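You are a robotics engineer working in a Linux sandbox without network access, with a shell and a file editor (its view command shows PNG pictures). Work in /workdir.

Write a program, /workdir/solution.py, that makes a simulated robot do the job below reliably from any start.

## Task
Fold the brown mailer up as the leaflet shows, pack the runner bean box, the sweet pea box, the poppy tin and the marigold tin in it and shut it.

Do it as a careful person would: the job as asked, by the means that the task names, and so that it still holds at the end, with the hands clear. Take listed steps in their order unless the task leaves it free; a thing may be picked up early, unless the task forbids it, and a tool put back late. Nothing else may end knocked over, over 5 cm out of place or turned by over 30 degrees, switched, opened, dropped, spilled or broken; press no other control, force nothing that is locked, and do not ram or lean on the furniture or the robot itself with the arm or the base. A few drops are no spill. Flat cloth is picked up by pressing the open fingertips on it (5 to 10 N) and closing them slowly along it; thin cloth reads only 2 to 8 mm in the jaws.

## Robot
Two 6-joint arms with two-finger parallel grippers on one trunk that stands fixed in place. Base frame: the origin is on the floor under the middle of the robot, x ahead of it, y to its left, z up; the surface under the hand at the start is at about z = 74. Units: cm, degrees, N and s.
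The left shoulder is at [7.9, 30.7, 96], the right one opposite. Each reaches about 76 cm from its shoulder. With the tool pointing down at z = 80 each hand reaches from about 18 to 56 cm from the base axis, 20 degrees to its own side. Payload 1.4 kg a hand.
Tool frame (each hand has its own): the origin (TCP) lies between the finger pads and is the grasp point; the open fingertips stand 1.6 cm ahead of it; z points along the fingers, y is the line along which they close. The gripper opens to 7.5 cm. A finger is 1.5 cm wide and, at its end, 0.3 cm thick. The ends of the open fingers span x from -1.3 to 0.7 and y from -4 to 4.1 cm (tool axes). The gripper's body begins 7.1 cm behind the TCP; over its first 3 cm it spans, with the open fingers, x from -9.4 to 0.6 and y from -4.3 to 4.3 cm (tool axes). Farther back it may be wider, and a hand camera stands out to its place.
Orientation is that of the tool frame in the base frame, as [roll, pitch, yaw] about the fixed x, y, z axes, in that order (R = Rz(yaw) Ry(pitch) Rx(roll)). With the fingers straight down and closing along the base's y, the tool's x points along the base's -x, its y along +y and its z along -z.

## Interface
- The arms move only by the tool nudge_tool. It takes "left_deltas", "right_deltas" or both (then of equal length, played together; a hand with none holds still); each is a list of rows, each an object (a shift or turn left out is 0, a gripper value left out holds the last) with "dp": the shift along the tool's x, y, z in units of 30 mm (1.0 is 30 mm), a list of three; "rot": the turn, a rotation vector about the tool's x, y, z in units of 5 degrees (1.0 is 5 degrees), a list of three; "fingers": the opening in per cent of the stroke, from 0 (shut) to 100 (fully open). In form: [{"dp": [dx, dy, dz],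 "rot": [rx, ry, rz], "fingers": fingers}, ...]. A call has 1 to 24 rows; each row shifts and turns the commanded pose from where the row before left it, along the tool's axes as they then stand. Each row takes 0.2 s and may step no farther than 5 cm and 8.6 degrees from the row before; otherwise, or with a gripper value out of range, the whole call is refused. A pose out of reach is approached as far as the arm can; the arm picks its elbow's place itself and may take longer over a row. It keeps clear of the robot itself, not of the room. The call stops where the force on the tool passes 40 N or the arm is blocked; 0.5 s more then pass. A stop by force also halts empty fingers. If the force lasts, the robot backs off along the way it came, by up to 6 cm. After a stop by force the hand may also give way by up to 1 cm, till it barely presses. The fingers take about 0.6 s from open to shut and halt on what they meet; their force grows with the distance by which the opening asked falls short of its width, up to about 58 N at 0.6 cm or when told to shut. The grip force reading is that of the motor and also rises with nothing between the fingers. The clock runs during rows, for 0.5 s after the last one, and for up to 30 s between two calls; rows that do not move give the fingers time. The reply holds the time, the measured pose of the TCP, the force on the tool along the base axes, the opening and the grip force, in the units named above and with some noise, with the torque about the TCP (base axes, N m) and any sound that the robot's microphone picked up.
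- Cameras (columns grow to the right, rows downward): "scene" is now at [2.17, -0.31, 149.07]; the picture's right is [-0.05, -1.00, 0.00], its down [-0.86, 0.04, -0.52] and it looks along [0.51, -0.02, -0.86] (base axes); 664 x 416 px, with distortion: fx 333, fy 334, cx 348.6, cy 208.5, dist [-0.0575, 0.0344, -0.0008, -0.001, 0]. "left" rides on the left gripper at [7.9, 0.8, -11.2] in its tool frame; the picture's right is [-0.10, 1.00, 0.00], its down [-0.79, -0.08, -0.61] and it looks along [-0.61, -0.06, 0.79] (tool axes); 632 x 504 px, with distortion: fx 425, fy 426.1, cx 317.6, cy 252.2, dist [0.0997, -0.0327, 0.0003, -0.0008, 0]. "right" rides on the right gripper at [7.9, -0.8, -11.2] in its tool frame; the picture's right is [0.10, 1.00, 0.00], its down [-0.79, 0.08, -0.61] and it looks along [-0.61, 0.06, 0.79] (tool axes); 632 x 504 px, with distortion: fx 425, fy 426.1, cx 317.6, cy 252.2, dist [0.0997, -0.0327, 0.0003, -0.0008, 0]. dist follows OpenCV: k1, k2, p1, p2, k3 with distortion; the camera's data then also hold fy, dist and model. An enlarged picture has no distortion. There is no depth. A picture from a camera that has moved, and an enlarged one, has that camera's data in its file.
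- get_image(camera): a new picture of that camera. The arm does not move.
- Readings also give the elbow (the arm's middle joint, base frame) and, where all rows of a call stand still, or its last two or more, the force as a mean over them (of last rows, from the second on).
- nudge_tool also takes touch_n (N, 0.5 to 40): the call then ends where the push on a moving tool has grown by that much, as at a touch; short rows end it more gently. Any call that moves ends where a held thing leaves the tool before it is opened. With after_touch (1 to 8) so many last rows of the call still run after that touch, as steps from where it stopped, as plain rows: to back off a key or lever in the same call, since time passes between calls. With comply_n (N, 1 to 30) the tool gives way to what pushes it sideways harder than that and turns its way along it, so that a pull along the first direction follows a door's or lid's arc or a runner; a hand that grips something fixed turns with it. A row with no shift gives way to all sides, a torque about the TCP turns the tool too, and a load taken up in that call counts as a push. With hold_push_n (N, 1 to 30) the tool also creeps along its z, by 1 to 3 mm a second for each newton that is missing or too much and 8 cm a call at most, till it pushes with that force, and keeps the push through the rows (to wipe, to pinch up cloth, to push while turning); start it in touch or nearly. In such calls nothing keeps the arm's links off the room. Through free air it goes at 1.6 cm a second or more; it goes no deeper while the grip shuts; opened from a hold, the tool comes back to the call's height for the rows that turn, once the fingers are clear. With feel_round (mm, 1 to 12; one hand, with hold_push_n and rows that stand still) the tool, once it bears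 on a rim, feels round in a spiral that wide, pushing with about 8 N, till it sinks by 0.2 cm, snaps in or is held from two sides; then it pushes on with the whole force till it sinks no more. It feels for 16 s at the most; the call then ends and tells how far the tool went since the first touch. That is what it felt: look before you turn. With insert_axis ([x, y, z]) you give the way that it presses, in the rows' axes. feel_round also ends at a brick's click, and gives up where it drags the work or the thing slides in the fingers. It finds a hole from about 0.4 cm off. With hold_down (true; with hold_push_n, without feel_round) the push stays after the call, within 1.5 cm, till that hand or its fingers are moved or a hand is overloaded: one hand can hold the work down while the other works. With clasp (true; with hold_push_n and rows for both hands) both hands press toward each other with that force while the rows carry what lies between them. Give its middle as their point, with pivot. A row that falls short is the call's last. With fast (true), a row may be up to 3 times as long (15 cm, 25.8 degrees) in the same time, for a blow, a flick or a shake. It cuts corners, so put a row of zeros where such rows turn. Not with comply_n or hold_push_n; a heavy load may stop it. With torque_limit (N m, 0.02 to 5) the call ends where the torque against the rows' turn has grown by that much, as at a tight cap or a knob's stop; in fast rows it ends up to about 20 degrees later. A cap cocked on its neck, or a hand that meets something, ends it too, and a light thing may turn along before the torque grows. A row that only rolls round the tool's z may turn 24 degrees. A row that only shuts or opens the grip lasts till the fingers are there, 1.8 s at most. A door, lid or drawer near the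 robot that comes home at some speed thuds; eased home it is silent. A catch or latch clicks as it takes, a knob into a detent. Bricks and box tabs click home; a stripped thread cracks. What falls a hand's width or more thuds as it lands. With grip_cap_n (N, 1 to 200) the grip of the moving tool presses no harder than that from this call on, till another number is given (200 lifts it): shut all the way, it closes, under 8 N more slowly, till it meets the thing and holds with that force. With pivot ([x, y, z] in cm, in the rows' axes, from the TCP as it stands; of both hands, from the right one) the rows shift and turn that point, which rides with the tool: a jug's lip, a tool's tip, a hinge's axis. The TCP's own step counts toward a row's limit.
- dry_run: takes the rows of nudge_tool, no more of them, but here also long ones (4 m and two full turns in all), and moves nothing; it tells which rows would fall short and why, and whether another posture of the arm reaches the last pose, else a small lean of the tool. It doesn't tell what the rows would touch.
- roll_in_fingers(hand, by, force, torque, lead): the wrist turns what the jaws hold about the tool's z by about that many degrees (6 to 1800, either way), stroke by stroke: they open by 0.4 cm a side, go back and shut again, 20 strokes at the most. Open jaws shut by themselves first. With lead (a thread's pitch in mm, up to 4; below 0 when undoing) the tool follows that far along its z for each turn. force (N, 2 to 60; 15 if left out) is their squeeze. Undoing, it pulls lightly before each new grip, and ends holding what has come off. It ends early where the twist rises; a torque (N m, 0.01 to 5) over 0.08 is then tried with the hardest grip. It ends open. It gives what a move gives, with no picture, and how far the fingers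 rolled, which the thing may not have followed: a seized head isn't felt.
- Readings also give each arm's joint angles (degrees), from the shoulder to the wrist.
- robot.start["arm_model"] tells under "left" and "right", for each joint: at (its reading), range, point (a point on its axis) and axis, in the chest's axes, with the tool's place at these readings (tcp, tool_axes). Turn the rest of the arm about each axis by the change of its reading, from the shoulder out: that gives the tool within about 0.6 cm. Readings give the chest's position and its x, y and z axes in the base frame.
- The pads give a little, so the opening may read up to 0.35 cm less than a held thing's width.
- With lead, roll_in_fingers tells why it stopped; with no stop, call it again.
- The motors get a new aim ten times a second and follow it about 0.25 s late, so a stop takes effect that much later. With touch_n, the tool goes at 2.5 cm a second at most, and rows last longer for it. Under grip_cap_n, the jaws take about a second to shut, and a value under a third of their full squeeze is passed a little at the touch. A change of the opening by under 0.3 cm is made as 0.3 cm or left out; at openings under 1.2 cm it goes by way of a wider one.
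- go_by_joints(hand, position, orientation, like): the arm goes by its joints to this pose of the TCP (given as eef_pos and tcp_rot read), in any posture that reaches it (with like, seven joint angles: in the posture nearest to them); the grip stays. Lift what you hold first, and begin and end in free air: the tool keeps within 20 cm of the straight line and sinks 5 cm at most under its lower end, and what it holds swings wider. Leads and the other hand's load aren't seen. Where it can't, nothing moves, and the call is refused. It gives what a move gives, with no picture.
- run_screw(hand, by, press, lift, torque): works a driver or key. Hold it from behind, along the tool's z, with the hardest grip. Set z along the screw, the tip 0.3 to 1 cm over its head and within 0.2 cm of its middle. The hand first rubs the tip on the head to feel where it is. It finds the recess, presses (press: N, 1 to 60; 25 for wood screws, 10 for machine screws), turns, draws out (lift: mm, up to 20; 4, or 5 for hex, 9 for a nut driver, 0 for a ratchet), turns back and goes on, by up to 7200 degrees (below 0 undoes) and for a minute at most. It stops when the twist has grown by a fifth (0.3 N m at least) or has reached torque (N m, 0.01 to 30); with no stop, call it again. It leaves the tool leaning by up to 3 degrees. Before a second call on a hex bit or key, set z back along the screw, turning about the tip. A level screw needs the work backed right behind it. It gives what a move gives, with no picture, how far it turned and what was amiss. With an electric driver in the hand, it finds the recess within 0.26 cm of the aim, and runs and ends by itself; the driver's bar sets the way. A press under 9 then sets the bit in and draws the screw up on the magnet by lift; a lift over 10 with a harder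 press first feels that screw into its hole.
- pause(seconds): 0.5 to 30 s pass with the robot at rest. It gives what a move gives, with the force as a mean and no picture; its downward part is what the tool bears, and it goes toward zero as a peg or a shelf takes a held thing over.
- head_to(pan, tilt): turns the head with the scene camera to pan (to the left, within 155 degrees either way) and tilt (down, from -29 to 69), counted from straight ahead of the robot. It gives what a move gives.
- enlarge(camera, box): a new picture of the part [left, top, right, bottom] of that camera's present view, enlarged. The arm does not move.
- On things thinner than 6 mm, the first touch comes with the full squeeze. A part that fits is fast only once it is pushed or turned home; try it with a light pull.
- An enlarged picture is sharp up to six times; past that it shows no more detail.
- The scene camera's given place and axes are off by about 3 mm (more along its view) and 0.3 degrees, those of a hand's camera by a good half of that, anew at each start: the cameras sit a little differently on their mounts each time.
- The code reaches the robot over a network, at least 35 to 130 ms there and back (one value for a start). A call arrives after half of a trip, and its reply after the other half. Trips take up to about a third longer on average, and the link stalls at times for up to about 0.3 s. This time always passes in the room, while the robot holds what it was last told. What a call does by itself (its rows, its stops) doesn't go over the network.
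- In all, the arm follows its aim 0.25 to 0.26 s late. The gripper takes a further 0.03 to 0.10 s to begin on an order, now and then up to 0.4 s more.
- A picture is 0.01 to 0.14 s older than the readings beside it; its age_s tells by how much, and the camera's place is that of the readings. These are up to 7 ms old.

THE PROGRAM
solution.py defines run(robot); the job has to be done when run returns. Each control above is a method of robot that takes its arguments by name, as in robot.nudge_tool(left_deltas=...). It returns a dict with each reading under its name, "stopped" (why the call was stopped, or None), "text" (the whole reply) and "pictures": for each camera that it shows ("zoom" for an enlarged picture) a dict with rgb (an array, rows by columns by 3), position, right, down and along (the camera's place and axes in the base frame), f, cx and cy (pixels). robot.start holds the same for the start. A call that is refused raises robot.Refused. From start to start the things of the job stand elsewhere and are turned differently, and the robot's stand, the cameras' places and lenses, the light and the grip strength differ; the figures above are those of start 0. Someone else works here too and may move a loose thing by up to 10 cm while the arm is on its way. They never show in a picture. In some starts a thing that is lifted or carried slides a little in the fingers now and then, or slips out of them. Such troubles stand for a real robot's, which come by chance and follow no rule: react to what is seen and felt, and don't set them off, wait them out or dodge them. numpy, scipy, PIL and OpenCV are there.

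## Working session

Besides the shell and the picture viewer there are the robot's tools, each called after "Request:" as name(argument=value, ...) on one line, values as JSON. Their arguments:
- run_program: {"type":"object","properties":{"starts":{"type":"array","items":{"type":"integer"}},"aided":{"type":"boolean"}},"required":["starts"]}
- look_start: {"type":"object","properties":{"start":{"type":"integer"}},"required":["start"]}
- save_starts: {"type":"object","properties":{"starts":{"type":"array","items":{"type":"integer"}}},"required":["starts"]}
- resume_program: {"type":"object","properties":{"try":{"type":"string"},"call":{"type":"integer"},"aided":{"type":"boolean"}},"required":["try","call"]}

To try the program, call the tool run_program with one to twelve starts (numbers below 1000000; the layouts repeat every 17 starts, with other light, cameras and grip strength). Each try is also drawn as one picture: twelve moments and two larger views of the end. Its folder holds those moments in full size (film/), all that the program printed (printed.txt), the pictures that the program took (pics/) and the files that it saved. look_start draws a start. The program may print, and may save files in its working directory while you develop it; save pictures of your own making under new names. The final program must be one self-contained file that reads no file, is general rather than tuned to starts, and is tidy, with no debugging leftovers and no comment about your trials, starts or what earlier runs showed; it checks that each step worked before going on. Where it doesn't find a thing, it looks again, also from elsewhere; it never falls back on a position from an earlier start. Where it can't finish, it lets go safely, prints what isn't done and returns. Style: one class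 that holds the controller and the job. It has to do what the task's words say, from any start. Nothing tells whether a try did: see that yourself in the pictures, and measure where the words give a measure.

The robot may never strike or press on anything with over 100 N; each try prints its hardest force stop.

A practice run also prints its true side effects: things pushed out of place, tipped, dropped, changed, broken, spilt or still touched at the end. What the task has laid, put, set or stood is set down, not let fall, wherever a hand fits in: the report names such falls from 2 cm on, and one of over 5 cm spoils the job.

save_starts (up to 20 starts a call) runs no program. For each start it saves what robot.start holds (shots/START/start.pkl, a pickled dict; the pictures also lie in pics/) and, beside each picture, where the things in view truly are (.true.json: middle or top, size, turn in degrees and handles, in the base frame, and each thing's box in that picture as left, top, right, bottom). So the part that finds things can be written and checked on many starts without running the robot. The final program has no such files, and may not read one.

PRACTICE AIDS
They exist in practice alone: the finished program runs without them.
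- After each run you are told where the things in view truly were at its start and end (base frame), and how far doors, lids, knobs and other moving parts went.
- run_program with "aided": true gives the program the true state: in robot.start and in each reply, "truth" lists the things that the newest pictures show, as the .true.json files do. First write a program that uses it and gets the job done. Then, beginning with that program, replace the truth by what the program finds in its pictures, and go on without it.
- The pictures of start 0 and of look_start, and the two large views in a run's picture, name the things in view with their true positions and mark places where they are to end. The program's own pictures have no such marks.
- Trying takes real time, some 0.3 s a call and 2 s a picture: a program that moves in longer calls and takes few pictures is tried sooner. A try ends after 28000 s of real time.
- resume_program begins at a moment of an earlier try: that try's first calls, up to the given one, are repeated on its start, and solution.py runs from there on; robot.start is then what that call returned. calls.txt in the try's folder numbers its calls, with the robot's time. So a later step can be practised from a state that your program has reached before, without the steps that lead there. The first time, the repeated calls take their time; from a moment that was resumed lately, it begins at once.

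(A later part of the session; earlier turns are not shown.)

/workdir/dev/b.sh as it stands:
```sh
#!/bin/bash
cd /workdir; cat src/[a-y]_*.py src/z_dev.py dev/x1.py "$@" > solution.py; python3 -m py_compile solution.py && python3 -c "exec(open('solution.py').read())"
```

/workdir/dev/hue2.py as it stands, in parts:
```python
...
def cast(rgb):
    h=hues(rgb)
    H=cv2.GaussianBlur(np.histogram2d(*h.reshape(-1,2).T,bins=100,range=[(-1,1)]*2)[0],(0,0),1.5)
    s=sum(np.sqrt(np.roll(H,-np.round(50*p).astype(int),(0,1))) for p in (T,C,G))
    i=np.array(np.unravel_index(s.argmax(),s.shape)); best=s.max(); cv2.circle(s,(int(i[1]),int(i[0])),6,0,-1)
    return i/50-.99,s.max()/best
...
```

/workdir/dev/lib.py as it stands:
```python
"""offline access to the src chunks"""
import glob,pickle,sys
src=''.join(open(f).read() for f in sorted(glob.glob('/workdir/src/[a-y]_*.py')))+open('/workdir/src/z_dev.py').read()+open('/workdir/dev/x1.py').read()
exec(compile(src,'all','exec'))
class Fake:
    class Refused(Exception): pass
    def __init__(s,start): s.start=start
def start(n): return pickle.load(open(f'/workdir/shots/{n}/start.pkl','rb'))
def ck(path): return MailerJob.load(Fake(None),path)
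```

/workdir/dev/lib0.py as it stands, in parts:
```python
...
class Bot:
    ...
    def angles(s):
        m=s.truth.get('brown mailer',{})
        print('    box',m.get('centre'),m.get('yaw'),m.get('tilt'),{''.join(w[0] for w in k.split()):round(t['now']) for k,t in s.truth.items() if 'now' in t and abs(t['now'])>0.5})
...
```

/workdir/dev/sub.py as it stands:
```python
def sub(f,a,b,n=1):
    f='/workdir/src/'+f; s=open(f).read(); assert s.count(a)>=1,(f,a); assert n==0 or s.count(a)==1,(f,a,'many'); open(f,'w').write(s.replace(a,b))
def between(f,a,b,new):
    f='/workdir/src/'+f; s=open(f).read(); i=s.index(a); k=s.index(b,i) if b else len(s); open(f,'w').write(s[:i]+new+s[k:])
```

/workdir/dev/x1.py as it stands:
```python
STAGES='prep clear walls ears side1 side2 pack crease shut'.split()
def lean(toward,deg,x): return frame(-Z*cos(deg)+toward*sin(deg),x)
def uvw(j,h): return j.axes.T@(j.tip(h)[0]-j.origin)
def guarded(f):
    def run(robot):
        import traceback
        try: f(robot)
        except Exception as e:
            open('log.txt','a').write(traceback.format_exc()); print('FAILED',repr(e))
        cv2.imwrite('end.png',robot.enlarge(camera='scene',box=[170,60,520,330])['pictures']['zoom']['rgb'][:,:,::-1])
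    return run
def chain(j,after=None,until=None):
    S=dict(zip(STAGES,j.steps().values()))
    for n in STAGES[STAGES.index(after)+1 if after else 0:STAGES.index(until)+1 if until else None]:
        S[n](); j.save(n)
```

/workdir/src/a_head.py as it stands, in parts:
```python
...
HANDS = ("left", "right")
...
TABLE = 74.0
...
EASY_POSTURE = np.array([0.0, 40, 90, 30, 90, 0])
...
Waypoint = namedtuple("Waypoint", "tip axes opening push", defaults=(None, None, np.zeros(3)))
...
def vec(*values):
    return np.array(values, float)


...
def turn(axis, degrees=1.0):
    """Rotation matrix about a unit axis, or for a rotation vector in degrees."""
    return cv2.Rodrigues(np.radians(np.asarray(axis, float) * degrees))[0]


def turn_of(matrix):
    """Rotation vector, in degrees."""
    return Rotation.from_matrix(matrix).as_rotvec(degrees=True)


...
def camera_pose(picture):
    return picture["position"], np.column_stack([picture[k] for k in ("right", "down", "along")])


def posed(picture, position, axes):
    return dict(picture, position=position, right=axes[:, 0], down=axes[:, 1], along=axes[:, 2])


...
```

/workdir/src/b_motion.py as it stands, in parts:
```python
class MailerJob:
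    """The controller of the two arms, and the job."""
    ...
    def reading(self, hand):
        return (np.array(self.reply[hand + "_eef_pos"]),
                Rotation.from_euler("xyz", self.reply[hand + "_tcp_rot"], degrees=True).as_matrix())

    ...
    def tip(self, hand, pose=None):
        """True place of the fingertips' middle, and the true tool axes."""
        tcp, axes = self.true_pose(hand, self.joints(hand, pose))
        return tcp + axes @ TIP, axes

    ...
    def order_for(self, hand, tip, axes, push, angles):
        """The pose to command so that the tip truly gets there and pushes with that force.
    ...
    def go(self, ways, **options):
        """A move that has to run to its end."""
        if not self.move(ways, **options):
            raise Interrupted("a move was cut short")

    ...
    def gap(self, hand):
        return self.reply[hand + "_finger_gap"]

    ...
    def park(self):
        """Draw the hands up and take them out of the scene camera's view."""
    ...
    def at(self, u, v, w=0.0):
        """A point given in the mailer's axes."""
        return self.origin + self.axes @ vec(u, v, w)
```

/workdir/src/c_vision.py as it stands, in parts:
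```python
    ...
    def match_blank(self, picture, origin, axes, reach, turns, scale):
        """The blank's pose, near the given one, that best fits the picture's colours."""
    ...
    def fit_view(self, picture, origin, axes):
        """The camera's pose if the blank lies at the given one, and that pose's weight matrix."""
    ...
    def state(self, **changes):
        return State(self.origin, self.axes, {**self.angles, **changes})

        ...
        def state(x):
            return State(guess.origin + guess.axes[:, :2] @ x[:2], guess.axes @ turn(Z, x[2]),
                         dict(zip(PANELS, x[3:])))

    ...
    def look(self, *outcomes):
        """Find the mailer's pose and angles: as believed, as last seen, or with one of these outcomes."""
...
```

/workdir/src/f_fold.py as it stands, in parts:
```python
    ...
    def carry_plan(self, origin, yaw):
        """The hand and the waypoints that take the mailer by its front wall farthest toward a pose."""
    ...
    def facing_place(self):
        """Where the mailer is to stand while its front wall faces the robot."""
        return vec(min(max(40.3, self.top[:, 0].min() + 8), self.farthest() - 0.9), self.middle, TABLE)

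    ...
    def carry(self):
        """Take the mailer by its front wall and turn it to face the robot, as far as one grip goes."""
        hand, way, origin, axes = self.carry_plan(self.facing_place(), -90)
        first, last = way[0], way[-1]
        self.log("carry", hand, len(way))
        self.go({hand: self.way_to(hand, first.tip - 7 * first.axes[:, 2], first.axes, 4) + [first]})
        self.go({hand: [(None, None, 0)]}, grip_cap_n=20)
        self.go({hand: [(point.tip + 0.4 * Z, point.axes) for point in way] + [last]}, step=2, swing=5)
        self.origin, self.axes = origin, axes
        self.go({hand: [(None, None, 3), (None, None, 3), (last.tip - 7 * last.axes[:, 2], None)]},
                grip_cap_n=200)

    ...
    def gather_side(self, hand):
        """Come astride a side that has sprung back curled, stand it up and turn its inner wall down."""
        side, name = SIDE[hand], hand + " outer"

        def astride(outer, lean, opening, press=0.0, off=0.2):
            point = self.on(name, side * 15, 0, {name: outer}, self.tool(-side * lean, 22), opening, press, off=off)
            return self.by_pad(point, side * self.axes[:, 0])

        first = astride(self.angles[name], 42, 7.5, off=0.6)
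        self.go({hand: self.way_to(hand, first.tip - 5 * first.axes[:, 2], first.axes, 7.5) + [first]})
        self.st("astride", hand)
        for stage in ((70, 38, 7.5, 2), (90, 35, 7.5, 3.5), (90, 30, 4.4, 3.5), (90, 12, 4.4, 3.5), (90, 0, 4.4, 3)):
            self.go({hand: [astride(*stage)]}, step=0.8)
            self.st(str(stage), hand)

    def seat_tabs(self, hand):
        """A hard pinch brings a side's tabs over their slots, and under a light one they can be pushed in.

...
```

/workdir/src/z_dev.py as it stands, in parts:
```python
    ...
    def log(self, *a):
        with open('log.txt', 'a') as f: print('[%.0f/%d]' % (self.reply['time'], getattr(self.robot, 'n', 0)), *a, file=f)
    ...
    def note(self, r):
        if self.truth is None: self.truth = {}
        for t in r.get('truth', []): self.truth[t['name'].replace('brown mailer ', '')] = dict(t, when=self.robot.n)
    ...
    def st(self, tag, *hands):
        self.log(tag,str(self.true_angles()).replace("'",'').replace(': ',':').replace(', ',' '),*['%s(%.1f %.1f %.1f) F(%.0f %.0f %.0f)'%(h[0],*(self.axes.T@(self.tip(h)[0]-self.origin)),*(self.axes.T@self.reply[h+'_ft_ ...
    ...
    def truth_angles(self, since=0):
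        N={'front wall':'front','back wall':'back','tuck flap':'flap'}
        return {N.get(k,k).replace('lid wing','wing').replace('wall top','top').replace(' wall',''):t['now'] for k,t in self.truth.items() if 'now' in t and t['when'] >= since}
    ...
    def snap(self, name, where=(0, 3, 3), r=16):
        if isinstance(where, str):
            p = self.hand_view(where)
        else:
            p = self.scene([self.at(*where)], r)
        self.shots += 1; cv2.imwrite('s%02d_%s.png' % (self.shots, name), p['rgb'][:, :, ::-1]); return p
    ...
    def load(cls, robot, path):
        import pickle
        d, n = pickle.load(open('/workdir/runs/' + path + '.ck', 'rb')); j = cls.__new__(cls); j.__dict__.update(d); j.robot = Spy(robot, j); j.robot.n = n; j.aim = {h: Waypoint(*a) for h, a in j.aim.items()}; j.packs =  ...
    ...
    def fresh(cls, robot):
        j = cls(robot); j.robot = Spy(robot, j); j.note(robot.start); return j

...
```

```bash
cd /workdir && python3 - <<'E'
exec(open('/workdir/dev/sub.py').read())
sub('f_fold.py','''        self.go({hand: [(None, None, 0)]}, grip_cap_n=20)
        self.go({hand: [(point.tip + 0.4 * Z, point.axes) for point in way] + [last]}, step=2, swing=5)
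        self.origin, self.axes = origin, axes
''','''        self.st("astride", hand)
        self.go({hand: [(None, None, 0)]}, grip_cap_n=20)
        self.st("gripped %.2f %.0f" % (self.gap(hand), self.reply[hand + "_gripper_force"]), hand)
        self.go({hand: [(point.tip + 0.4 * Z, point.axes) for point in way] + [last]}, step=2, swing=5)
        self.origin, self.axes = origin, axes
        self.st("carried %.2f %.0f" % (self.gap(hand), self.reply[hand + "_gripper_force"]), hand)
''')
E
cat > dev/e75.py <<'E'
@guarded
def run(robot):
    chain(MailerJob.fresh(robot),until='walls')
E
dev/b.sh dev/e75.py
```

```text
(no output)
```

Request:
run_program(starts=[323], aided=true)

```text
start 323: the program ran to its end; ended at 292 s after 134 calls; force stops 0; side effects: none; picture: runs/130_start323/film.png
truly, at the start (base frame, cm): brown mailer middle [55.4, -15.8, 74.1], turned 89.0 degrees; runner bean box middle [48.2, 15.4, 75.0], turned -145.0 degrees; brown mailer inside top [55.0, -15.8, 74.3], turned 89.0 degrees; sweet pea box middle [37.2, 35.2, 74.9], turned -101.0 degrees; poppy tin middle [38.3, -37.8, 74.8], turned -77.0 degrees; marigold tin middle [47.8, -45.8, 74.8], turned -144.0 degrees; brown mailer left lid wing middle [38.1, -26.5, 74.1], turned to 0.0 degrees (shut 90.0, open 0.0); brown mailer tuck flap middle [30.4, -15.3, 74.1], turned to -0.0 degrees (shut 90.0, open 0.0); brown mailer lid middle [38.5, -15.5, 74.1], turned to -0.0 degrees (shut 90.0, open 0.0); brown mailer left back ear middle [46.7, -27.9, 74.1], turned to 0.0 degrees (shut 90.0, open 0.0); brown mailer back wall middle [46.8, -15.6, 74.1], turned to -0.0 degrees (shut 90.0, open 0.0); brown mailer left outer wall middle [55.1, -28.8, 74.1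], turned to -0.0 degrees (shut 90.0, open 0.0); brown mailer left wall top middle [55.1, -32.1, 74.1], turned to 0.0 degrees (shut 90.0, open 0.0); brown mailer right lid wing middle [38.6, -4.4, 74.1], turned to 0.0 degrees (shut 90.0, open 0.0); brown mailer left inner wall middle [55.0, -35.2, 74.1], turned to 0.0 degrees (shut 90.0, open 0.0); brown mailer right back ear middle [47.3, -3.4, 74.1], turned to 0.0 degrees (shut 90.0, open 0.0)
truly, at the end (base frame, cm): brown mailer middle [40.0, -1.4, 74.1], turned -90.0 degrees; runner bean box middle [51.8, 49.8, 75.0], turned -156.0 degrees; brown mailer inside top [40.4, -1.4, 74.3], turned -90.0 degrees; sweet pea box middle [39.6, 41.7, 74.9], turned -160.0 degrees; poppy tin middle [35.4, -51.8, 74.8], turned -36.0 degrees; marigold tin middle [47.8, -45.8, 74.8], turned -144.0 degrees; brown mailer right inner wall middle [40.0, -20.9, 74.2], turned to 0.0 degrees (shut 90.0, open 0.0); brown mailer left inner wall middle [40.1, 18.0, 74.2], turned to -0.0 degrees (shut 90.0, open 0.0); brown mailer right front ear middle [33.7, -13.6, 76.9], turned to -9.4 degrees (shut 90.0, open 0.0); brown mailer right wall top middle [40.0, -17.7, 74.2], turned to -0.0 degrees (shut 90.0, open 0.0); brown mailer left wall top middle [40.1, 14.8, 74.2], turned to -0.0 degrees (shut 90.0, open 0.0); brown mailer left front ear middle [33.8, 10.8, 76.9], turned to -9.4 degrees (shut 90.0, open 0.0); brown mailer right lid wing middle [47.3, -12.5, 85.4], turned to 0.0 degrees (shut 90.0, open 0.0); brown mailer right outer wall middle [40.0, -14.4, 74.2], turned to 0.3 degrees (shut 90.0, open 0.0); brown mailer right back ear middle [46.4, -13.7, 76.8], turned to -7.6 degrees (shut 90.0, open 0.0); brown mailer left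 outer wall middle [40.1, 11.6, 74.2], turned to 0.0 degrees (shut 90.0, open 0.0)
truly, parts that move: brown mailer left lid wing turns from 90 (shut) to 0 (open) degrees: 0 at the start, 0 to 1 on the way, 0.1 at the end; brown mailer tuck flap turns from 90 (shut) to 0 (open) degrees: -0 at the start, -0 to 1.2 on the way, 1.2 at the end; brown mailer lid turns from 90 (shut) to 0 (open) degrees: -0 at the start, -0.2 to 1.5 on the way, 0.9 at the end; brown mailer left back ear turns from 90 (shut) to 0 (open) degrees: 0 at the start, -19 to 0.1 on the way, -7.6 at the end; brown mailer back wall turns from 90 (shut) to 0 (open) degrees: -0 at the start, -0 to 144.4 on the way, 81.3 at the end; brown mailer left outer wall turns from 90 (shut) to 0 (open) degrees: -0 at the start, -0.1 to 2.8 on the way, 0 at the end; brown mailer left wall top turns from 90 (shut) to 0 (open) degrees: 0 at the start, 0 to 0 on the way, -0 at the end; brown mailer right lid wing turns from 90 (shut) to 0 (open) degrees: 0 at the start, 0 to 0 on the way, 0 at the end
```

```bash
cd /workdir && sed -n '/CHECKPOINT clear/,$p' runs/130_start323/log.txt | cut -c1-170 | tail -12; cat > dev/e76.py <<'E'
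@guarded
def run(robot):
    j=MailerJob.load(robot,'130_start323/walls')
    j.reply=robot.start; j.truth={}; j.note(robot.start)
    for h in HANDS: j.command[h]=j.reading(h); j.aim[h]=Waypoint(*j.tip(h))
    j.astray=True; j.park()
    j.robot.enlarge(camera='scene',box=[170,60,520,330])
    m=j.truth['brown mailer']; j.origin=vec(*m['centre'][:2],TABLE); j.axes=turn(Z,m['yaw']); j.angles.update(j.truth_angles()); j.seen=j.state()
    j.look()
    for _ in range(2):
        j.carry(); j.look()
E
dev/b.sh dev/e76.py
```

```text
[246/121] LOOK1 40.4 -5.1/-1 front:88 back:84 flap:6 lfe:-8 lbe:-6 rfe:-8 mis 0.000 | err 0.5 0.2/-0 
[246/121] carry right 8
[256/122] astride {bw:84 rbe:-8 rfe:-9 fw:87 lfe:-9} r(6.2 -5.9 3.5) F(1 0 1) box -0.5 -0.2 0.2/0
[259/123] gripped 0.24 20 {bw:83 rbe:-8 rfe:-9 fw:88 lfe:-9} r(6.1 -5.9 2.9) F(1 0 -0) box -0.4 -0.6 0.2/-1
[265/124] carried 0.24 19 {bw:83 rbe:-8 rfe:-9 fw:87 lfe:-9} r(6.2 -5.8 3.1) F(-0 1 0) box 0.7 -0.7 0.3/-0 tilt 1
[270/127] LOOK2 40.0 -1.9/-79 front:86 back:82 lfe:-8 lbe:-7 rfe:-7 rbe:-7 mis 0.000 | err -0.3 0.3/0 
[270/127] carry right 9
[277/128] astride {bw:82 rbe:-8 rfe:-9 fw:87 lfe:-9} r(2.9 -5.8 3.3) F(1 1 -0) box 0.3 -0.3 0.1/-0
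[281/129] gripped 0.26 19 {bw:82 rbe:-8 rfe:-9 fw:86 lfe:-9} r(3.1 -5.8 3.0) F(-0 1 1) box 0.2 -0.6 0.2/-0
[283/130] carried 0.24 19 {bw:82 rbe:-8 rfe:-9 fw:85 lfe:-9} r(3.2 -5.6 3.2) F(-1 -2 0) box 0.5 -0.2 0.3/0 tilt 1
[290/133] LOOK3 40.4 -1.2/-90 front:85 back:82 lfe:-9 lbe:-8 rfe:-10 rbe:-7 mis 0.000 | err -0.2 0.4/0 
[290/133] CHECKPOINT walls 130_start323 call 133
```

Request:
resume_program(try="129_start323", call=133, aided=true)

```text
start 323: the program ran to its end; ended at 336 s after 17 calls; force stops 0; side effects: none; picture: runs/131_start323/film.png
truly, at the start (base frame, cm): brown mailer middle [55.4, -15.8, 74.1], turned 89.0 degrees; runner bean box middle [48.2, 15.4, 75.0], turned -145.0 degrees; brown mailer inside top [55.0, -15.8, 74.3], turned 89.0 degrees; sweet pea box middle [37.2, 35.2, 74.9], turned -101.0 degrees; poppy tin middle [38.3, -37.8, 74.8], turned -77.0 degrees; marigold tin middle [47.8, -45.8, 74.8], turned -144.0 degrees; brown mailer left lid wing middle [38.1, -26.5, 74.1], turned to 0.0 degrees (shut 90.0, open 0.0); brown mailer tuck flap middle [30.4, -15.3, 74.1], turned to -0.0 degrees (shut 90.0, open 0.0); brown mailer lid middle [38.5, -15.5, 74.1], turned to -0.0 degrees (shut 90.0, open 0.0); brown mailer left back ear middle [46.7, -27.9, 74.1], turned to 0.0 degrees (shut 90.0, open 0.0); brown mailer back wall middle [46.8, -15.6, 74.1], turned to -0.0 degrees (shut 90.0, open 0.0); brown mailer left outer wall middle [55.1, -28.8, 74.1], turned to -0.0 degrees (shut 90.0, open 0.0); brown mailer left wall top middle [55.1, -32.1, 74.1], turned to 0.0 degrees (shut 90.0, open 0.0); brown mailer right lid wing middle [38.6, -4.4, 74.1], turned to 0.0 degrees (shut 90.0, open 0.0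); brown mailer left inner wall middle [55.0, -35.2, 74.1], turned to 0.0 degrees (shut 90.0, open 0.0); brown mailer right back ear middle [47.3, -3.4, 74.1], turned to 0.0 degrees (shut 90.0, open 0.0)
truly, at the end (base frame, cm): brown mailer middle [39.9, -1.2, 74.1], turned -90.0 degrees; runner bean box middle [51.6, 49.6, 75.0], turned -156.0 degrees; brown mailer inside top [40.3, -1.3, 74.3], turned -90.0 degrees; sweet pea box middle [39.6, 41.6, 74.9], turned -160.0 degrees; poppy tin middle [35.3, -51.7, 74.8], turned -37.0 degrees; marigold tin middle [47.8, -45.8, 74.8], turned -144.0 degrees; brown mailer right inner wall middle [39.8, -20.7, 74.2], turned to 0.0 degrees (shut 90.0, open 0.0); brown mailer left inner wall middle [40.0, 18.2, 74.2], turned to -0.0 degrees (shut 90.0, open 0.0); brown mailer right front ear middle [33.5, -13.4, 76.9], turned to -8.8 degrees (shut 90.0, open 0.0); brown mailer right wall top middle [39.8, -17.5, 74.2], turned to -0.0 degrees (shut 90.0, open 0.0); brown mailer left wall top middle [40.0, 15.0, 74.2], turned to 0.0 degrees (shut 90.0, open 0.0); brown mailer left front ear middle [33.7, 11.0, 76.9], turned to -8.8 degrees (shut 90.0, open 0.0); brown mailer right lid wing middle [47.2, -12.4, 85.4], turned to 0.0 degrees (shut 90.0, open 0.0); brown mailer right outer wall middle [39.8, -14.2, 74.2], turned to 0.1 degrees (shut 90.0, open 0.0); brown mailer right back ear middle [46.3, -13.5, 76.8], turned to -8.2 degrees (shut 90.0, open 0.0); brown mailer left outer wall middle [40.0, 11.8, 74.2], turned to 0.0 degrees (shut 90.0, open 0.0)
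truly, parts that move: brown mailer left lid wing turns from 90 (shut) to 0 (open) degrees: 0 at the start, 0 to 1.2 on the way, 1.1 at the end; brown mailer tuck flap turns from 90 (shut) to 0 (open) degrees: -0 at the start, -0 to 1.1 on the way, 1.1 at the end; brown mailer lid turns from 90 (shut) to 0 (open) degrees: -0 at the start, -0.2 to 1.5 on the way, 0.8 at the end; brown mailer left back ear turns from 90 (shut) to 0 (open) degrees: 0 at the start, -20.1 to 0.1 on the way, -8.2 at the end; brown mailer back wall turns from 90 (shut) to 0 (open) degrees: -0 at the start, -0 to 144.8 on the way, 81 at the end; brown mailer left outer wall turns from 90 (shut) to 0 (open) degrees: -0 at the start, -0 to 2.7 on the way, 0 at the end; brown mailer left wall top turns from 90 (shut) to 0 (open) degrees: 0 at the start, 0 to 0 on the way, 0 at the end; brown mailer right lid wing turns from 90 (shut) to 0 (open) degrees: 0 at the start, 0 to 0 on the way, 0 at the end
```

```bash
cd /workdir && cut -c1-170 runs/131_start323/log.txt | head -6; cat > dev/e72.py <<'E'
@guarded
def run(robot):
    j=MailerJob.load(robot,'130_start323/walls')
    j.reply=robot.start; j.truth={}; j.note(robot.start); j.log(robot.start['text'][-700:])
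    for h in HANDS: j.command[h]=j.reading(h); j.aim[h]=Waypoint(*j.tip(h))
    j.robot.enlarge(camera='scene',box=[170,60,520,330])
    m=j.truth['brown mailer']; j.origin=vec(*m['centre'][:2],TABLE); j.axes=turn(Z,m['yaw'])
    j.st('now',*HANDS); j.log(m['centre'], m['yaw'], (j.axes.T@j.tip('right')[1]).T.round(2).tolist())
    j.snap('s'); j.snap('r','right')
E
dev/b.sh dev/e72.py
```

```text
[294/137] LOOK4 40.6 -1.8/-78 front:86 back:82 lfe:-8 lbe:-8 rfe:-8 rbe:-8 mis 0.000 | err -0.2 0.4/0 
[294/137] carry right 9
[301/138] astride {rfe:-9 lfe:-9 lbe:-8 fw:87 bw:82 rbe:-8} r(2.9 -5.9 3.4) F(0 -2 1) box 0.2 -0.4 0.1/0
[305/139] gripped 0.26 19 {rfe:-9 lfe:-9 fw:86 bw:82 rbe:-8} r(3.0 -5.8 3.2) F(-0 1 1) box 0.2 -0.6 0.1/0
[308/140] carried 0.26 19 {rfe:-9 lfe:-9 fw:85 bw:82 rbe:-8} r(3.0 -5.7 3.3) F(2 -1 -1) box 0.5 -0.3 0.2/0 tilt 1
[314/143] LOOK5 40.3 -1.2/-90 front:85 back:82 lfe:-8 lbe:-8 rfe:-9 rbe:-8 mis 0.000 | err -0.2 0.3/0 
```

Request:
resume_program(try="129_start323", call=136, aided=true)

```text
start 323: the program ran to its end; ended at 306 s after 4 calls; force stops 0; side effects: none; picture: runs/132_start323/film.png
truly, at the start (base frame, cm): brown mailer middle [55.4, -15.8, 74.1], turned 89.0 degrees; runner bean box middle [48.2, 15.4, 75.0], turned -145.0 degrees; brown mailer inside top [55.0, -15.8, 74.3], turned 89.0 degrees; sweet pea box middle [37.2, 35.2, 74.9], turned -101.0 degrees; poppy tin middle [38.3, -37.8, 74.8], turned -77.0 degrees; marigold tin middle [47.8, -45.8, 74.8], turned -144.0 degrees; brown mailer left lid wing middle [38.1, -26.5, 74.1], turned to 0.0 degrees (shut 90.0, open 0.0); brown mailer tuck flap middle [30.4, -15.3, 74.1], turned to -0.0 degrees (shut 90.0, open 0.0); brown mailer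 lid middle [38.5, -15.5, 74.1], turned to -0.0 degrees (shut 90.0, open 0.0); brown mailer left back ear middle [46.7, -27.9, 74.1], turned to 0.0 degrees (shut 90.0, open 0.0); brown mailer back wall middle [46.8, -15.6, 74.1], turned to -0.0 degrees (shut 90.0, open 0.0); brown mailer left outer wall middle [55.1, -28.8, 74.1], turned to -0.0 degrees (shut 90.0, open 0.0); brown mailer left wall top middle [55.1, -32.1, 74.1], turned to 0.0 degrees (shut 90.0, open 0.0); brown mailer right lid wing middle [38.6, -4.4, 74.1], turned to 0.0 degrees (shut 90.0, open 0.0); brown mailer left inner wall middle [55.0, -35.2, 74.1], turned to 0.0 degrees (shut 90.0, open 0.0); brown mailer right back ear middle [47.3, -3.4, 74.1], turned to 0.0 degrees (shut 90.0, open 0.0)
truly, at the end (base frame, cm): brown mailer middle [40.4, -2.0, 74.1], turned -78.0 degrees; runner bean box middle [51.6, 49.6, 75.0], turned -156.0 degrees; brown mailer inside top [40.8, -1.9, 74.3], turned -78.0 degrees; sweet pea box middle [39.6, 41.6, 74.9], turned -160.0 degrees; poppy tin middle [35.3, -51.7, 74.8], turned -37.0 degrees; brown mailer front wall middle [34.7, -3.3, 77.0], turned to 86.8 degrees (shut 90.0, open 0.0); brown mailer left front ear middle [31.8, 8.6, 76.9], turned to -8.8 degrees (shut 90.0, open 0.0); brown mailer back wall middle [46.3, -0.8, 77.0], turned to 82.0 degrees (shut 90.0, open 0.0); brown mailer right outer wall middle [43.2, -14.7, 74.2], turned to 0.1 degrees (shut 90.0, open 0.0); brown mailer left outer wall middle [37.7, 10.7, 74.2], turned to 0.0 degrees (shut 90.0, open 0.0); brown mailer lid middle [47.4, -0.5, 85.3], turned to 0.9 degrees (shut 90.0, open 0.0); brown mailer right back ear middle [49.2, -12.6, 76.8], turned to -8.2 degrees (shut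 90.0, open 0.0); brown mailer left wall top middle [37.0, 13.8, 74.2], turned to 0.0 degrees (shut 90.0, open 0.0); brown mailer left back ear middle [44.1, 11.2, 76.8], turned to -8.2 degrees (shut 90.0, open 0.0); brown mailer right lid wing middle [49.7, -11.4, 85.4], turned to 0.0 degrees (shut 90.0, open 0.0); brown mailer left lid wing middle [45.0, 10.3, 85.4], turned to 1.1 degrees (shut 90.0, open 0.0)
truly, parts that move: brown mailer left lid wing turns from 90 (shut) to 0 (open) degrees: 0 at the start, 0 to 1.1 on the way, 1.1 at the end; brown mailer tuck flap turns from 90 (shut) to 0 (open) degrees: -0 at the start, -0 to -0 on the way, -0 at the end; brown mailer lid turns from 90 (shut) to 0 (open) degrees: -0 at the start, -0 to 0.9 on the way, 0.9 at the end; brown mailer left back ear turns from 90 (shut) to 0 (open) degrees: 0 at the start, -8.2 to 0 on the way, -8.2 at the end; brown mailer back wall turns from 90 (shut) to 0 (open) degrees: -0 at the start, -0 to 82.1 on the way, 82 at the end; brown mailer left outer wall turns from 90 (shut) to 0 (open) degrees: -0 at the start, -0 to -0 on the way, 0 at the end; brown mailer left wall top turns from 90 (shut) to 0 (open) degrees: 0 at the start, 0 to 0 on the way, 0 at the end; brown mailer right lid wing turns from 90 (shut) to 0 (open) degrees: 0 at the start, 0 to 0 on the way, 0 at the end
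```

```bash
cd /workdir && cut -c1-220 runs/132_start323/log.txt | tail -16;  python3 - <<'E'
import cv2,numpy as np,glob
ims=[cv2.imread(f) for f in sorted(glob.glob('runs/132_start323/s*.png'))]
h=360
cv2.imwrite('/tmp/v.png',np.hstack([cv2.resize(i,(int(i.shape[1]*h/i.shape[0]),h)) for i in ims]))
E
```

```text
left_joint angles: [-32.7, 6.5, 0.0, 99.8, 77.2, 88.6, -30.6]
left_elbow: [10.21, 32.7, 122.19]
right_eef_pos: [33.27, -6.42, 78.05]
right_tcp_rot: [-161.2, -3.6, -91.9]
right_ft_force: [-1.3, -2.2, 1.0]
right_moment: [-0.04, 0.02, 0.02]
right_finger_gap: 0.0
right_gripper_force: 33.0
right_joint angles: [52.8, 34.3, 0.0, 111.9, 25.5, 107.4, -37.1]
right_elbow: [16.21, -16.59, 117.81]
right joints allow a turn about the tool's z of: [160.0, -80.0]
chest position: [0.01, -0.01, 95.99]
chest axes: [[1.0, 0.0, 0.0], [0.0, 1.0, 0.0], [0.0, 0.0, 1.0]]
head pan, tilt: [0.1, 62.0]
[306/134] now {fw:87 rfe:-9 lfe:-9 bw:82 rbe:-8} l(-49.8 -3.9 21.8) F(-1 0 -0) r(0.6 -7.2 3.0) F(2 -2 1) box 0.0 0.0 0.1/0
[306/134] [40.4, -2.0, 74.1] -78.0 [[0.98, -0.21, 0.0], [-0.19, -0.9, -0.4], [0.08, 0.39, -0.92]]
```

View /tmp/v.png

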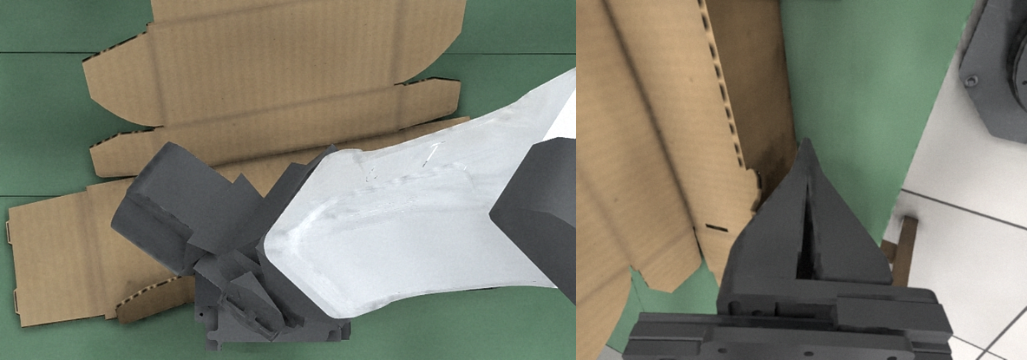

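```bash
cd /workdir && sed -n '/def scene/,/def look/p' src/c_vision.py | grep -v '^$' | sed -n '1,22p;/def evidence/,$p'; grep -n "def likeness" -A42 src/a_head.py src/c_vision.py | cut -d- -f3- | cut -c1-140; cat runs/129_start323/pics/155_zoom.json | tr -d ' \n' | cut -c1-600
```

```text
    def scene(self, points=None, margin=3.0):
        """A picture from the head, enlarged round the given points."""
        shift, rotation = self.scene_fix
        def mended(picture):
            position, view = camera_pose(picture)
            return posed(dict(picture, cast=self.cast["scene"]), position + shift, rotation @ view)
        if points is None:
            self.overview = self.robot.get_image(camera="scene")["pictures"]["scene"]
            return mended(self.overview)
        corners = np.reshape(points, (-1, 1, 3)) + margin * np.vstack([np.eye(3), -np.eye(3)])
        pixels = project(mended(self.overview), corners.reshape(-1, 3))
        size = vec(*self.overview["rgb"].shape[1::-1])
        box = np.r_[np.clip(pixels.min(0), 0, size - 40), np.clip(pixels.max(0), 40, size)]
        reply = self.robot.enlarge(camera="scene", box=[int(b) for b in box])
        return mended(reply["pictures"]["zoom"])
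    def hand_view(self, hand):
        picture = dict(self.robot.get_image(camera=hand)["pictures"][hand], cast=self.cast[hand])
        return posed(picture, *self.true_camera(hand, *self.true_pose(hand, self.joints(hand))))
    @staticmethod
    def colours(picture):
        """Masks of the card and of the table, and every pixel's hue without the colour cast."""
        hue = hues(picture)
    def evidence(self, picture):
        """For each pixel: above 0 where it speaks for card, below 0 where it speaks against it."""
        def covered(polygon):
            rim = along_edges(polygon, 0.5)[0]
            pixels = project(picture, np.c_[rim, np.full(len(rim), TABLE)])
            mask = np.zeros(picture["rgb"].shape[:2], np.uint8)
            return cv2.fillConvexPoly(mask, cv2.convexHull(pixels.astype(np.int32)), 1)
        (card, table, _), leaflet = self.colours(picture), covered(self.leaflet)
        against = np.where(table | leaflet, -1, -0.3)
        return (np.where(card, 1 - 0.7 * leaflet, against) * covered(self.top)).astype(np.float32)
    def refine(self, likeness, guess, expected, sizes):
        """The best state near a guess, and its score. A panel whose expected angles differ may be at any."""
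        loose = np.ptp(expected, axis=0) > 10
        least, most = np.transpose([(-9, 9), (-9, 9), (-30, 30)] + [FOLD_RANGE[name.split()[-1]] for name in PANELS])
        u, v, yaw, *rest = np.eye(len(least))
        bend = dict(zip(PANELS, rest))
        for hand in self.locked:
            for name in locked_side(hand):
                bend[name] *= 0
        bend["floor"] *= guess.angles["floor"] > 0
        ways = [0.1 * u, 0.1 * v, 0.4 * yaw, 0.4 * yaw + 0.1 * u, *bend.values(), bend["floor"] + bend["back"],
                bend["back"] - 1.5 * bend["lid"], bend["lid"] - 3 * bend["flap"],
                0.1 * v - 0.5 * bend["back"] + bend["front"],
                *(bend[hand + " outer"] - 2 * bend[hand + " top"] for hand in HANDS)]
        def state(x):
            return State(guess.origin + guess.axes[:, :2] @ x[:2], guess.axes @ turn(Z, x[2]),
                         dict(zip(PANELS, x[3:])))
        def rated(x):
            x = np.clip(x, least, most)
            doubt = np.hypot(3, np.abs(x[3:] - expected).min(0) / 3) - 3
            return likeness(state(x)) - np.where(loose, np.minimum(doubt, 2), doubt).sum(), x
        def along(way, steps):
            tried = [rated(best[1] + step * way) for step in steps if way.any()]
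            return max([best] + tried, key=lambda found: found[0])
        best = rated(np.r_[0.0, 0, 0, [guess.angles[name] for name in PANELS]])
        for way in (v, u, 3 * yaw, v, u) if sizes[0] > 4 else ():
            best = along(way, np.arange(-3.2, 3.3, 0.4))
        for size in sizes:
            for _ in range(5):
                before = best
                for way in ways:
                    best = along(way, (-size, size))
                if best is before:
                    break
                best = along(best[1] - before[1], (0.5, 1, 2))
            for way, free in zip(rest, loose) if size in (8, 2, 1) else ():
                best = along(way, np.arange(-28 + size, 125, 4) - best[1] @ way if free else (-6, -4, 4, 6))
        return best[0], state(best[1])
    def look(self, *outcomes):
src/a_head.py:331:def likeness(picture, evidence):
    """A function that tells how well a state of the mailer fits a picture's colours and edges."""
    level = cv2.GaussianBlur(np.log(picture["rgb"][..., 0].astype(np.float32) + 12), (0, 0), 0.8)
    dy, dx = np.gradient(level)
    slopes = cv2.GaussianBlur(np.dstack([dy * dy, -2 * dx * dy, dx * dx]), (0, 0), 1.3)
    scale = picture["f"] / 80  # pixels to a cm
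    onward = EDGES[:, :4] + np.pad(0.35 * EDGES[:, 4:7], ((0, 0), (1, 0)))
    contrast, weight = np.where(EDGES[:, 7], [[0.06], [1.0]], [[0.025], [0.4]])

    def score(state):
        poses = panel_poses(state)
        shape, points = silhouette(picture, poses), placed(poses, EDGES)
        pixels = project(picture, points)
        seen = in_sight(picture, poses, points) & in_view(picture, pixels)
        edges = 0
        if seen.any():
            pixels, ways = pixels[seen], (project(picture, placed(poses, onward)) - pixels)[seen]
            length = np.linalg.norm(ways, axis=1) + 1e-6
            x, y = ways.T / length
            energy = np.abs(np.sum(sample(slopes, pixels[None])[0] * np.c_[x * x, x * y, y * y], axis=1))
            size = 2 * length / scale * weight[seen]
            credit = energy / (energy + contrast[seen] ** 2) - 0.3
            edges = size / crowding(pixels / scale, x, y, size, weight[seen]) @ credit
        return cv2.mean(evidence, shape)[0] * cv2.countNonZero(shape) / scale ** 2 + edges

    return score


{"position":[1.83,0.01,148.73],"right":[0.0011,-1.0,0.0],"down":[-0.8828,-0.001,-0.4698],"along":[0.4698,0.0005,-0.8828],"f":715.8,"cx":325.3,"cy":191.5,"age_s":0.036}
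```

```bash
cd /workdir && cat > /tmp/t2.py <<'E'
exec(open('/workdir/dev/lib.py').read())
import json,os
os.chdir('/tmp')
def pic(j,run,n):
    d=json.load(open(f'/workdir/runs/{run}/pics/{n}_zoom.json')); d['rgb']=cv2.imread(f'/workdir/runs/{run}/pics/{n}_zoom.png')[:,:,::-1].copy()
    position,view=camera_pose(d); shift,rot=j.scene_fix
    return posed(dict(d,cast=j.cast['scene']),position+shift,rot@view)
def setup():
    j=ck('130_start323/clear'); j.park=lambda:None; j.truth={}; j.log=lambda *a:print(*a); return j
if __name__=='__main__':
    j=setup(); R='129_start323'
    j.origin=vec(40.4,-5.1,TABLE); j.axes=turn(Z,-1); j.seen=j.state(); j.angles.update(floor=0,front=86,back=83)
    j.scene=lambda *a:pic(j,R,147); j.look(dict(front=84, back=14, floor=12), dict(front=20, back=6, floor=6), dict(front=84, back=40))
    for n in (155,162,169):
        h,way,j.origin,j.axes=j.carry_plan(j.facing_place(),-90); print(h,len(way))
        j.scene=lambda *a:pic(j,R,n); j.look()
E
python3 /tmp/t2.py
```

```text
LOOK1 40.7 -5.2/0 front:88 back:84 lfe:-9 lbe:-7 lt:5 li:5 rfe:-7 mis 0.000 
right 8
LOOK2 40.2 -1.9/-79 front:86 back:84 lfe:-10 lbe:-7 rfe:-8 rbe:-7 mis 0.000 
right 9
LOOK3 40.7 -1.8/-78 front:86 back:83 lfe:-10 lbe:-7 rfe:-9 rbe:-7 mis 0.000 
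right 9
LOOK4 40.9 -1.7/-78 front:85 back:83 lfe:-9 lbe:-8 rfe:-10 rbe:-6 mis 0.000 
```

```bash
cd /workdir && cat > /tmp/t3.py <<'E'
__name__='x'
exec(open('/tmp/t2.py').read())
rng=np.random.default_rng(int(sys.argv[1])); R='129_start323'
for k in range(7):
    j=setup(); out=[]
    j.dev_look=lambda picture,guesses,loose,found,misfit: out.append('%.1f %.1f/%.0f f%.0f b%.0f e%.0f,%.0f'%(*found.origin[:2],turn_of(found.axes)[2],*[found.angles[n] for n in ('front','back','left front ear','right front ear')]))
    s,r=j.scene_fix; j.scene_fix=s+rng.normal(0,0.15,3),turn(rng.normal(0,0.1,3))@r
    j.origin=vec(40.4,-5.1,TABLE)+np.r_[rng.normal(0,0.6,2),0]; j.axes=turn(Z,-1+rng.normal(0,2)); j.seen=j.state(); j.angles.update(floor=0,front=86,back=83)
    j.scene=lambda *a:pic(j,R,147); j.look(dict(front=84, back=14, floor=12), dict(front=20, back=6, floor=6), dict(front=84, back=40))
    for n in (155,162):
        h,way,j.origin,j.axes=j.carry_plan(j.facing_place(),-90)
        j.scene=lambda *a:pic(j,R,n); j.look()
    print(' | '.join(out),flush=True)
E
(timeout 560 python3 /tmp/t3.py 1 > /tmp/o1 & timeout 560 python3 /tmp/t3.py 2 > /tmp/o2; wait); cat /tmp/o1 /tmp/o2
```

```text
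40.6 -5.2/1 f88 b84 e-9,-7 | 40.2 -1.9/-78 f86 b84 e-8,-9 | 40.6 -1.8/-78 f86 b82 e-9,-8
40.8 -5.4/0 f88 b84 e-8,-6 | 40.4 -2.0/-78 f86 b83 e-8,-8 | 40.9 -1.9/-78 f86 b82 e-8,-10
40.4 -5.1/1 f86 b84 e-9,-8 | 40.0 -1.9/-78 f86 b84 e-10,-10 | 40.4 -1.8/-78 f86 b82 e-10,-9
40.8 -4.9/1 f87 b84 e-8,-8 | 40.4 -1.6/-79 f86 b83 e-10,-8 | 40.9 -1.6/-78 f86 b82 e-10,-10
40.8 -5.4/1 f86 b84 e-8,-7 | 40.4 -2.2/-78 f86 b83 e-8,-9 | 40.9 -2.1/-78 f85 b83 e-10,-10
40.5 -5.1/0 f88 b84 e-8,-7 | 40.1 -1.9/-78 f86 b84 e-7,-9 | 40.6 -1.7/-78 f85 b83 e-9,-10
41.0 -5.5/0 f88 b84 e-8,-6 | 40.6 -2.1/-78 f86 b82 e-7,-10 | 41.1 -2.0/-78 f86 b82 e-8,-10
40.4 -5.5/1 f88 b84 e-9,-7 | 40.1 -2.2/-78 f86 b84 e-9,-10 | 40.4 -2.1/-78 f86 b83 e-9,-9
40.7 -5.0/1 f87 b82 e-9,-8 | 40.3 -1.8/-78 f86 b84 e-8,-10 | 40.7 -1.7/-78 f86 b82 e-9,-9
40.8 -5.6/1 f90 b84 e-6,-7 | 40.2 -2.1/-78 f87 b82 e-6,-10 | 40.7 -1.9/-78 f86 b82 e-8,-9
40.4 -5.3/1 f88 b85 e-8,-7 | 39.9 -2.0/-78 f86 b84 e-8,-8 | 40.4 -1.9/-78 f86 b83 e-9,-9
40.6 -5.0/1 f88 b84 e-8,-7 | 40.1 -1.7/-78 f86 b83 e-7,-9 | 40.6 -1.6/-78 f86 b83 e-9,-9
40.8 -5.4/1 f87 b84 e-9,-8 | 40.3 -2.1/-78 f86 b83 e-10,-9 | 40.8 -2.1/-78 f86 b82 e-8,-10
40.9 -5.1/0 f88 b84 e-8,-7 | 40.5 -1.8/-79 f86 b82 e-9,-8 | 40.9 -1.7/-78 f86 b82 e-8,-9
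```

```bash
cd /workdir && sed -n '/def find_blank/,/def evidence/p' src/c_vision.py | cut -c1-130 | head -40; ls runs/129_start323/pics | grep json | tail -12 | tr '\n' ' '; for n in 147 155 162 169; do python3 -c "
import json;d=json.load(open('runs/129_start323/pics/${n}_zoom.json'));print($n,d['f'],d['cx'],d['cy'])"; done; ls runs/130_start323/pics | grep zoom.json | tail -4 | while read f; do python3 -c "
import json;d=json.load(open('runs/130_start323/pics/$f'));print('$f',d['f'],d['cx'],d['cy'])"; done;  ls runs/131_start323/pics | grep zoom.json | tail -5 | while read f; do python3 -c "
import json;d=json.load(open('runs/131_start323/pics/$f'));print('$f',d['f'],d['cx'],d['cy'])"; done
```

```text
    def find_blank(self):
        """Locate the flat blank from the head; its known size also trues that camera."""
        for _ in range(3):
            origin, axes = self.match_blank(self.scene(), vec(36, 0, TABLE), np.eye(3), 32,
                                            range(0, 360, 6), 1)
            picture = self.scene(origin + OUTLINE @ axes[:, :2].T, 2)
            origin, axes = self.match_blank(picture, origin, axes, 3, range(-6, 7), 3)
            fitted = self.fit_view(picture, origin, axes)
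            if fitted is None:
                continue
            (position, view), _ = fitted
            given, given_view = camera_pose(picture)
            twist = turn(Z, turn_of(given_view @ view.T)[2])
            self.axes = twist @ axes
            self.origin = np.r_[(given + twist @ (origin - position))[:2], TABLE]
            if not self.scene_fix[0].any():
                self.scene_fix = (position - given)[2] * Z, twist @ view @ given_view.T
            self.seen = self.state()
            return
        raise Unfinished("the flat mailer was not found")

    # ----- Seeing the mailer as it is folded -----

    def state(self, **changes):
        return State(self.origin, self.axes, {**self.angles, **changes})

    def evidence(self, picture):
106_zoom.json 107_zoom.json 108_zoom.json 118_scene.json 119_zoom.json 147_zoom.json 155_zoom.json 162_zoom.json 169_zoom.json 179_zoom.json 186_zoom.json 193_zoom.json 147 720.7 346.5 179.5
155 715.8 325.3 191.5
162 966.2 323.0 262.1
169 958.1 324.8 266.9
147_zoom.json 716.2 351.6 178.3
155_zoom.json 702.1 325.4 187.8
162_zoom.json 966.2 323.0 262.1
163_zoom.json 415.7 336.9 227.9
167_zoom.json 415.7 336.9 227.9
168_zoom.json 950.1 314.4 264.6
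175_zoom.json 966.2 324.7 269.1
182_zoom.json 1075.1 326.0 283.8
183_zoom.json 415.7 336.9 227.9
```

```bash
cd /workdir && cat > /tmp/t4.py <<'E'
__name__='x'
exec(open('/tmp/t2.py').read())
R='129_start323'
j=setup()
p=pic(j,R,119); o,a=j.match_blank(p,vec(40,-7,TABLE),np.eye(3),8,range(-20,20,3),1); o,a=j.match_blank(p,o,a,3,range(-6,7),3)
(position,view),_=j.fit_view(p,o,a); given,gv=camera_pose(p); tw=turn(Z,turn_of(gv@view.T)[2]); j.axes=tw@a; j.origin=np.r_[(given+tw@(o-position))[:2],TABLE]; j.seen=j.state()
print(j.origin,turn_of(j.axes))
near=-np.sign(j.axes[0,0]); u=3*near*(1 if j.origin[0]>35.5 else -1)
j.origin,j.axes=j.at(0,2),j.axes@turn(Z,1.5*u); j.angles.update(floor=0,front=86,back=83)
j.scene=lambda *a:pic(j,R,147); j.look(dict(front=84, back=14, floor=12), dict(front=20, back=6, floor=6), dict(front=84, back=40))
for n in (155,162,169):
    h,way,j.origin,j.axes=j.carry_plan(j.facing_place(),-90); print(h,len(way),(j.axes.T@(way[-1].tip-j.origin)).round(1),(j.axes.T@way[-1].axes).T.round(2).tolist())
    order,ang=j.order_for(h,way[-1].tip,way[-1].axes,np.zeros(3),EASY_POSTURE); print('   order',order[0].round(1),Rotation.from_matrix(order[1]).as_euler('xyz',degrees=True).round(1),ang.round(1))
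    j.scene=lambda *a:pic(j,R,n); j.look()
print(j.chain['right']['range'])
E
python3 /tmp/t4.py; cat > dev/e77.py <<'E'
def run(robot):
    open('log.txt','w').write(robot.start['text'])
E
dev/b.sh dev/e77.py
```

```text
[40.56 -7.36 74.  ] [0.   0.   5.32]
LOOK1 40.8 -5.3/1 front:88 back:84 lfe:-8 lbe:-6 lt:6 rfe:-6 mis 0.000 
right 8 [ 6.  -5.8  3.1] [[-1.0, -0.0, 0.0], [0.0, 1.0, 0.03], [0.0, 0.03, -1.0]]
   order [35.6 -9.6 78.4] [-174.9    1.    99. ] [ 27.5  33.6 108.4  43.2  89.3 108.5]
LOOK2 40.4 -1.9/-78 front:65 back:84 lfe:-6 lbe:-7 rfe:-6 rbe:-6 mis 0.000 
right 9 [ 3.  -6.9  2.8] [[1.0, 0.0, 0.0], [-0.0, -0.91, -0.42], [0.0, 0.42, -0.91]]
   order [33.2 -6.3 77.8] [-159.8   -3.5  -92. ] [ 53.6  34.4 112.7  23.9 108.5 -36.5]
LOOK3 40.8 -1.8/-78 front:66 back:83 lfe:-6 lbe:-7 rfe:-7 rbe:-7 mis 0.000 
right 9 [ 3.  -6.9  2.8] [[1.0, 0.0, 0.0], [-0.0, -0.91, -0.41], [0.0, 0.41, -0.91]]
   order [33.2 -6.3 77.9] [-160.4   -3.5  -92. ] [ 53.3  34.5 112.3  24.5 108.  -36.6]
LOOK4 40.9 -1.7/-78 front:66 back:83 lfe:-6 lbe:-7 rfe:-7 rbe:-6 mis 0.000 
[[-148.  173.]
 [ -88.  118.]
 [   2.  175.]
 [ -88.   88.]
 [   2.  178.]
 [-118.  118.]]
```

Request:
resume_program(try="129_start323", call=128, aided=true)

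```text
start 323: the program ran to its end; ended at 280 s after 0 calls; force stops 0; side effects: seed mailer front is still touched; picture: runs/133_start323/film.png
truly, at the start (base frame, cm): brown mailer middle [55.4, -15.8, 74.1], turned 89.0 degrees; runner bean box middle [48.2, 15.4, 75.0], turned -145.0 degrees; brown mailer inside top [55.0, -15.8, 74.3], turned 89.0 degrees; sweet pea box middle [37.2, 35.2, 74.9], turned -101.0 degrees; poppy tin middle [38.3, -37.8, 74.8], turned -77.0 degrees; marigold tin middle [47.8, -45.8, 74.8], turned -144.0 degrees; brown mailer left lid wing middle [38.1, -26.5, 74.1], turned to 0.0 degrees (shut 90.0, open 0.0); brown mailer tuck flap middle [30.4, -15.3, 74.1], turned to -0.0 degrees (shut 90.0, open 0.0); brown mailer lid middle [38.5, -15.5, 74.1], turned to -0.0 degrees (shut 90.0, open 0.0); brown mailer left back ear middle [46.7, -27.9, 74.1], turned to 0.0 degrees (shut 90.0, open 0.0); brown mailer back wall middle [46.8, -15.6, 74.1], turned to -0.0 degrees (shut 90.0, open 0.0); brown mailer left outer wall middle [55.1, -28.8, 74.1], turned to -0.0 degrees (shut 90.0, open 0.0); brown mailer left wall top middle [55.1, -32.1, 74.1], turned to 0.0 degrees (shut 90.0, open 0.0); brown mailer right lid wing middle [38.6, -4.4, 74.1], turned to 0.0 degrees (shut 90.0, open 0.0); brown mailer left inner wall middle [55.0, -35.2, 74.1], turned to 0.0 degrees (shut 90.0, open 0.0); brown mailer right back ear middle [47.3, -3.4, 74.1], turned to 0.0 degrees (shut 90.0, open 0.0)
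truly, at the end (base frame, cm): brown mailer middle [39.9, -2.2, 74.1], turned -79.0 degrees; runner bean box middle [51.6, 49.6, 75.0], turned -156.0 degrees; brown mailer inside top [40.2, -2.1, 74.3], turned -79.0 degrees; sweet pea box middle [39.6, 41.6, 74.9], turned -160.0 degrees; brown mailer front wall middle [35.3, -3.1, 76.9], turned to 109.8 degrees (shut 90.0, open 0.0); brown mailer back wall middle [45.8, -1.0, 77.0], turned to 82.4 degrees (shut 90.0, open 0.0); brown mailer right outer wall middle [42.4, -14.9, 74.2], turned to 0.3 degrees (shut 90.0, open 0.0); brown mailer lid middle [46.8, -0.8, 85.4], turned to 0.9 degrees (shut 90.0, open 0.0); brown mailer left front ear middle [32.5, 8.8, 76.9], turned to -8.8 degrees (shut 90.0, open 0.0); brown mailer right back ear middle [48.5, -12.9, 76.8], turned to -8.2 degrees (shut 90.0, open 0.0); brown mailer right lid wing middle [49.0, -11.6, 85.4], turned to 0.0 degrees (shut 90.0, open 0.0); brown mailer left outer wall middle [37.3, 10.5, 74.2], turned to 0.0 degrees (shut 90.0, open 0.0); brown mailer right inner wall middle [43.7, -21.2, 74.2], turned to 0.0 degrees (shut 90.0, open 0.0); brown mailer tuck flap middle [47.6, -0.6, 93.3], turned to 1.1 degrees (shut 90.0, open 0.0); brown mailer left back ear middle [43.7, 11.0, 76.8], turned to -8.2 degrees (shut 90.0, open 0.0); brown mailer left lid wing middle [44.5, 10.1, 85.5], turned to 1.1 degrees (shut 90.0, open 0.0)
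truly, parts that move: brown mailer left lid wing turns from 90 (shut) to 0 (open) degrees: 0 at the start, 0 to 1.2 on the way, 1.1 at the end; brown mailer tuck flap turns from 90 (shut) to 0 (open) degrees: -0 at the start, -0 to 1.1 on the way, 1.1 at the end; brown mailer lid turns from 90 (shut) to 0 (open) degrees: -0 at the start, -0.2 to 1.5 on the way, 0.9 at the end; brown mailer left back ear turns from 90 (shut) to 0 (open) degrees: 0 at the start, -20.1 to 0.1 on the way, -8.2 at the end; brown mailer back wall turns from 90 (shut) to 0 (open) degrees: -0 at the start, -0 to 144.8 on the way, 82.4 at the end; brown mailer left outer wall turns from 90 (shut) to 0 (open) degrees: -0 at the start, -0 to 2.7 on the way, 0 at the end; brown mailer left wall top turns from 90 (shut) to 0 (open) degrees: 0 at the start, 0 to 0 on the way, 0 at the end; brown mailer right lid wing turns from 90 (shut) to 0 (open) degrees: 0 at the start, 0 to 0 on the way, 0 at the end
```

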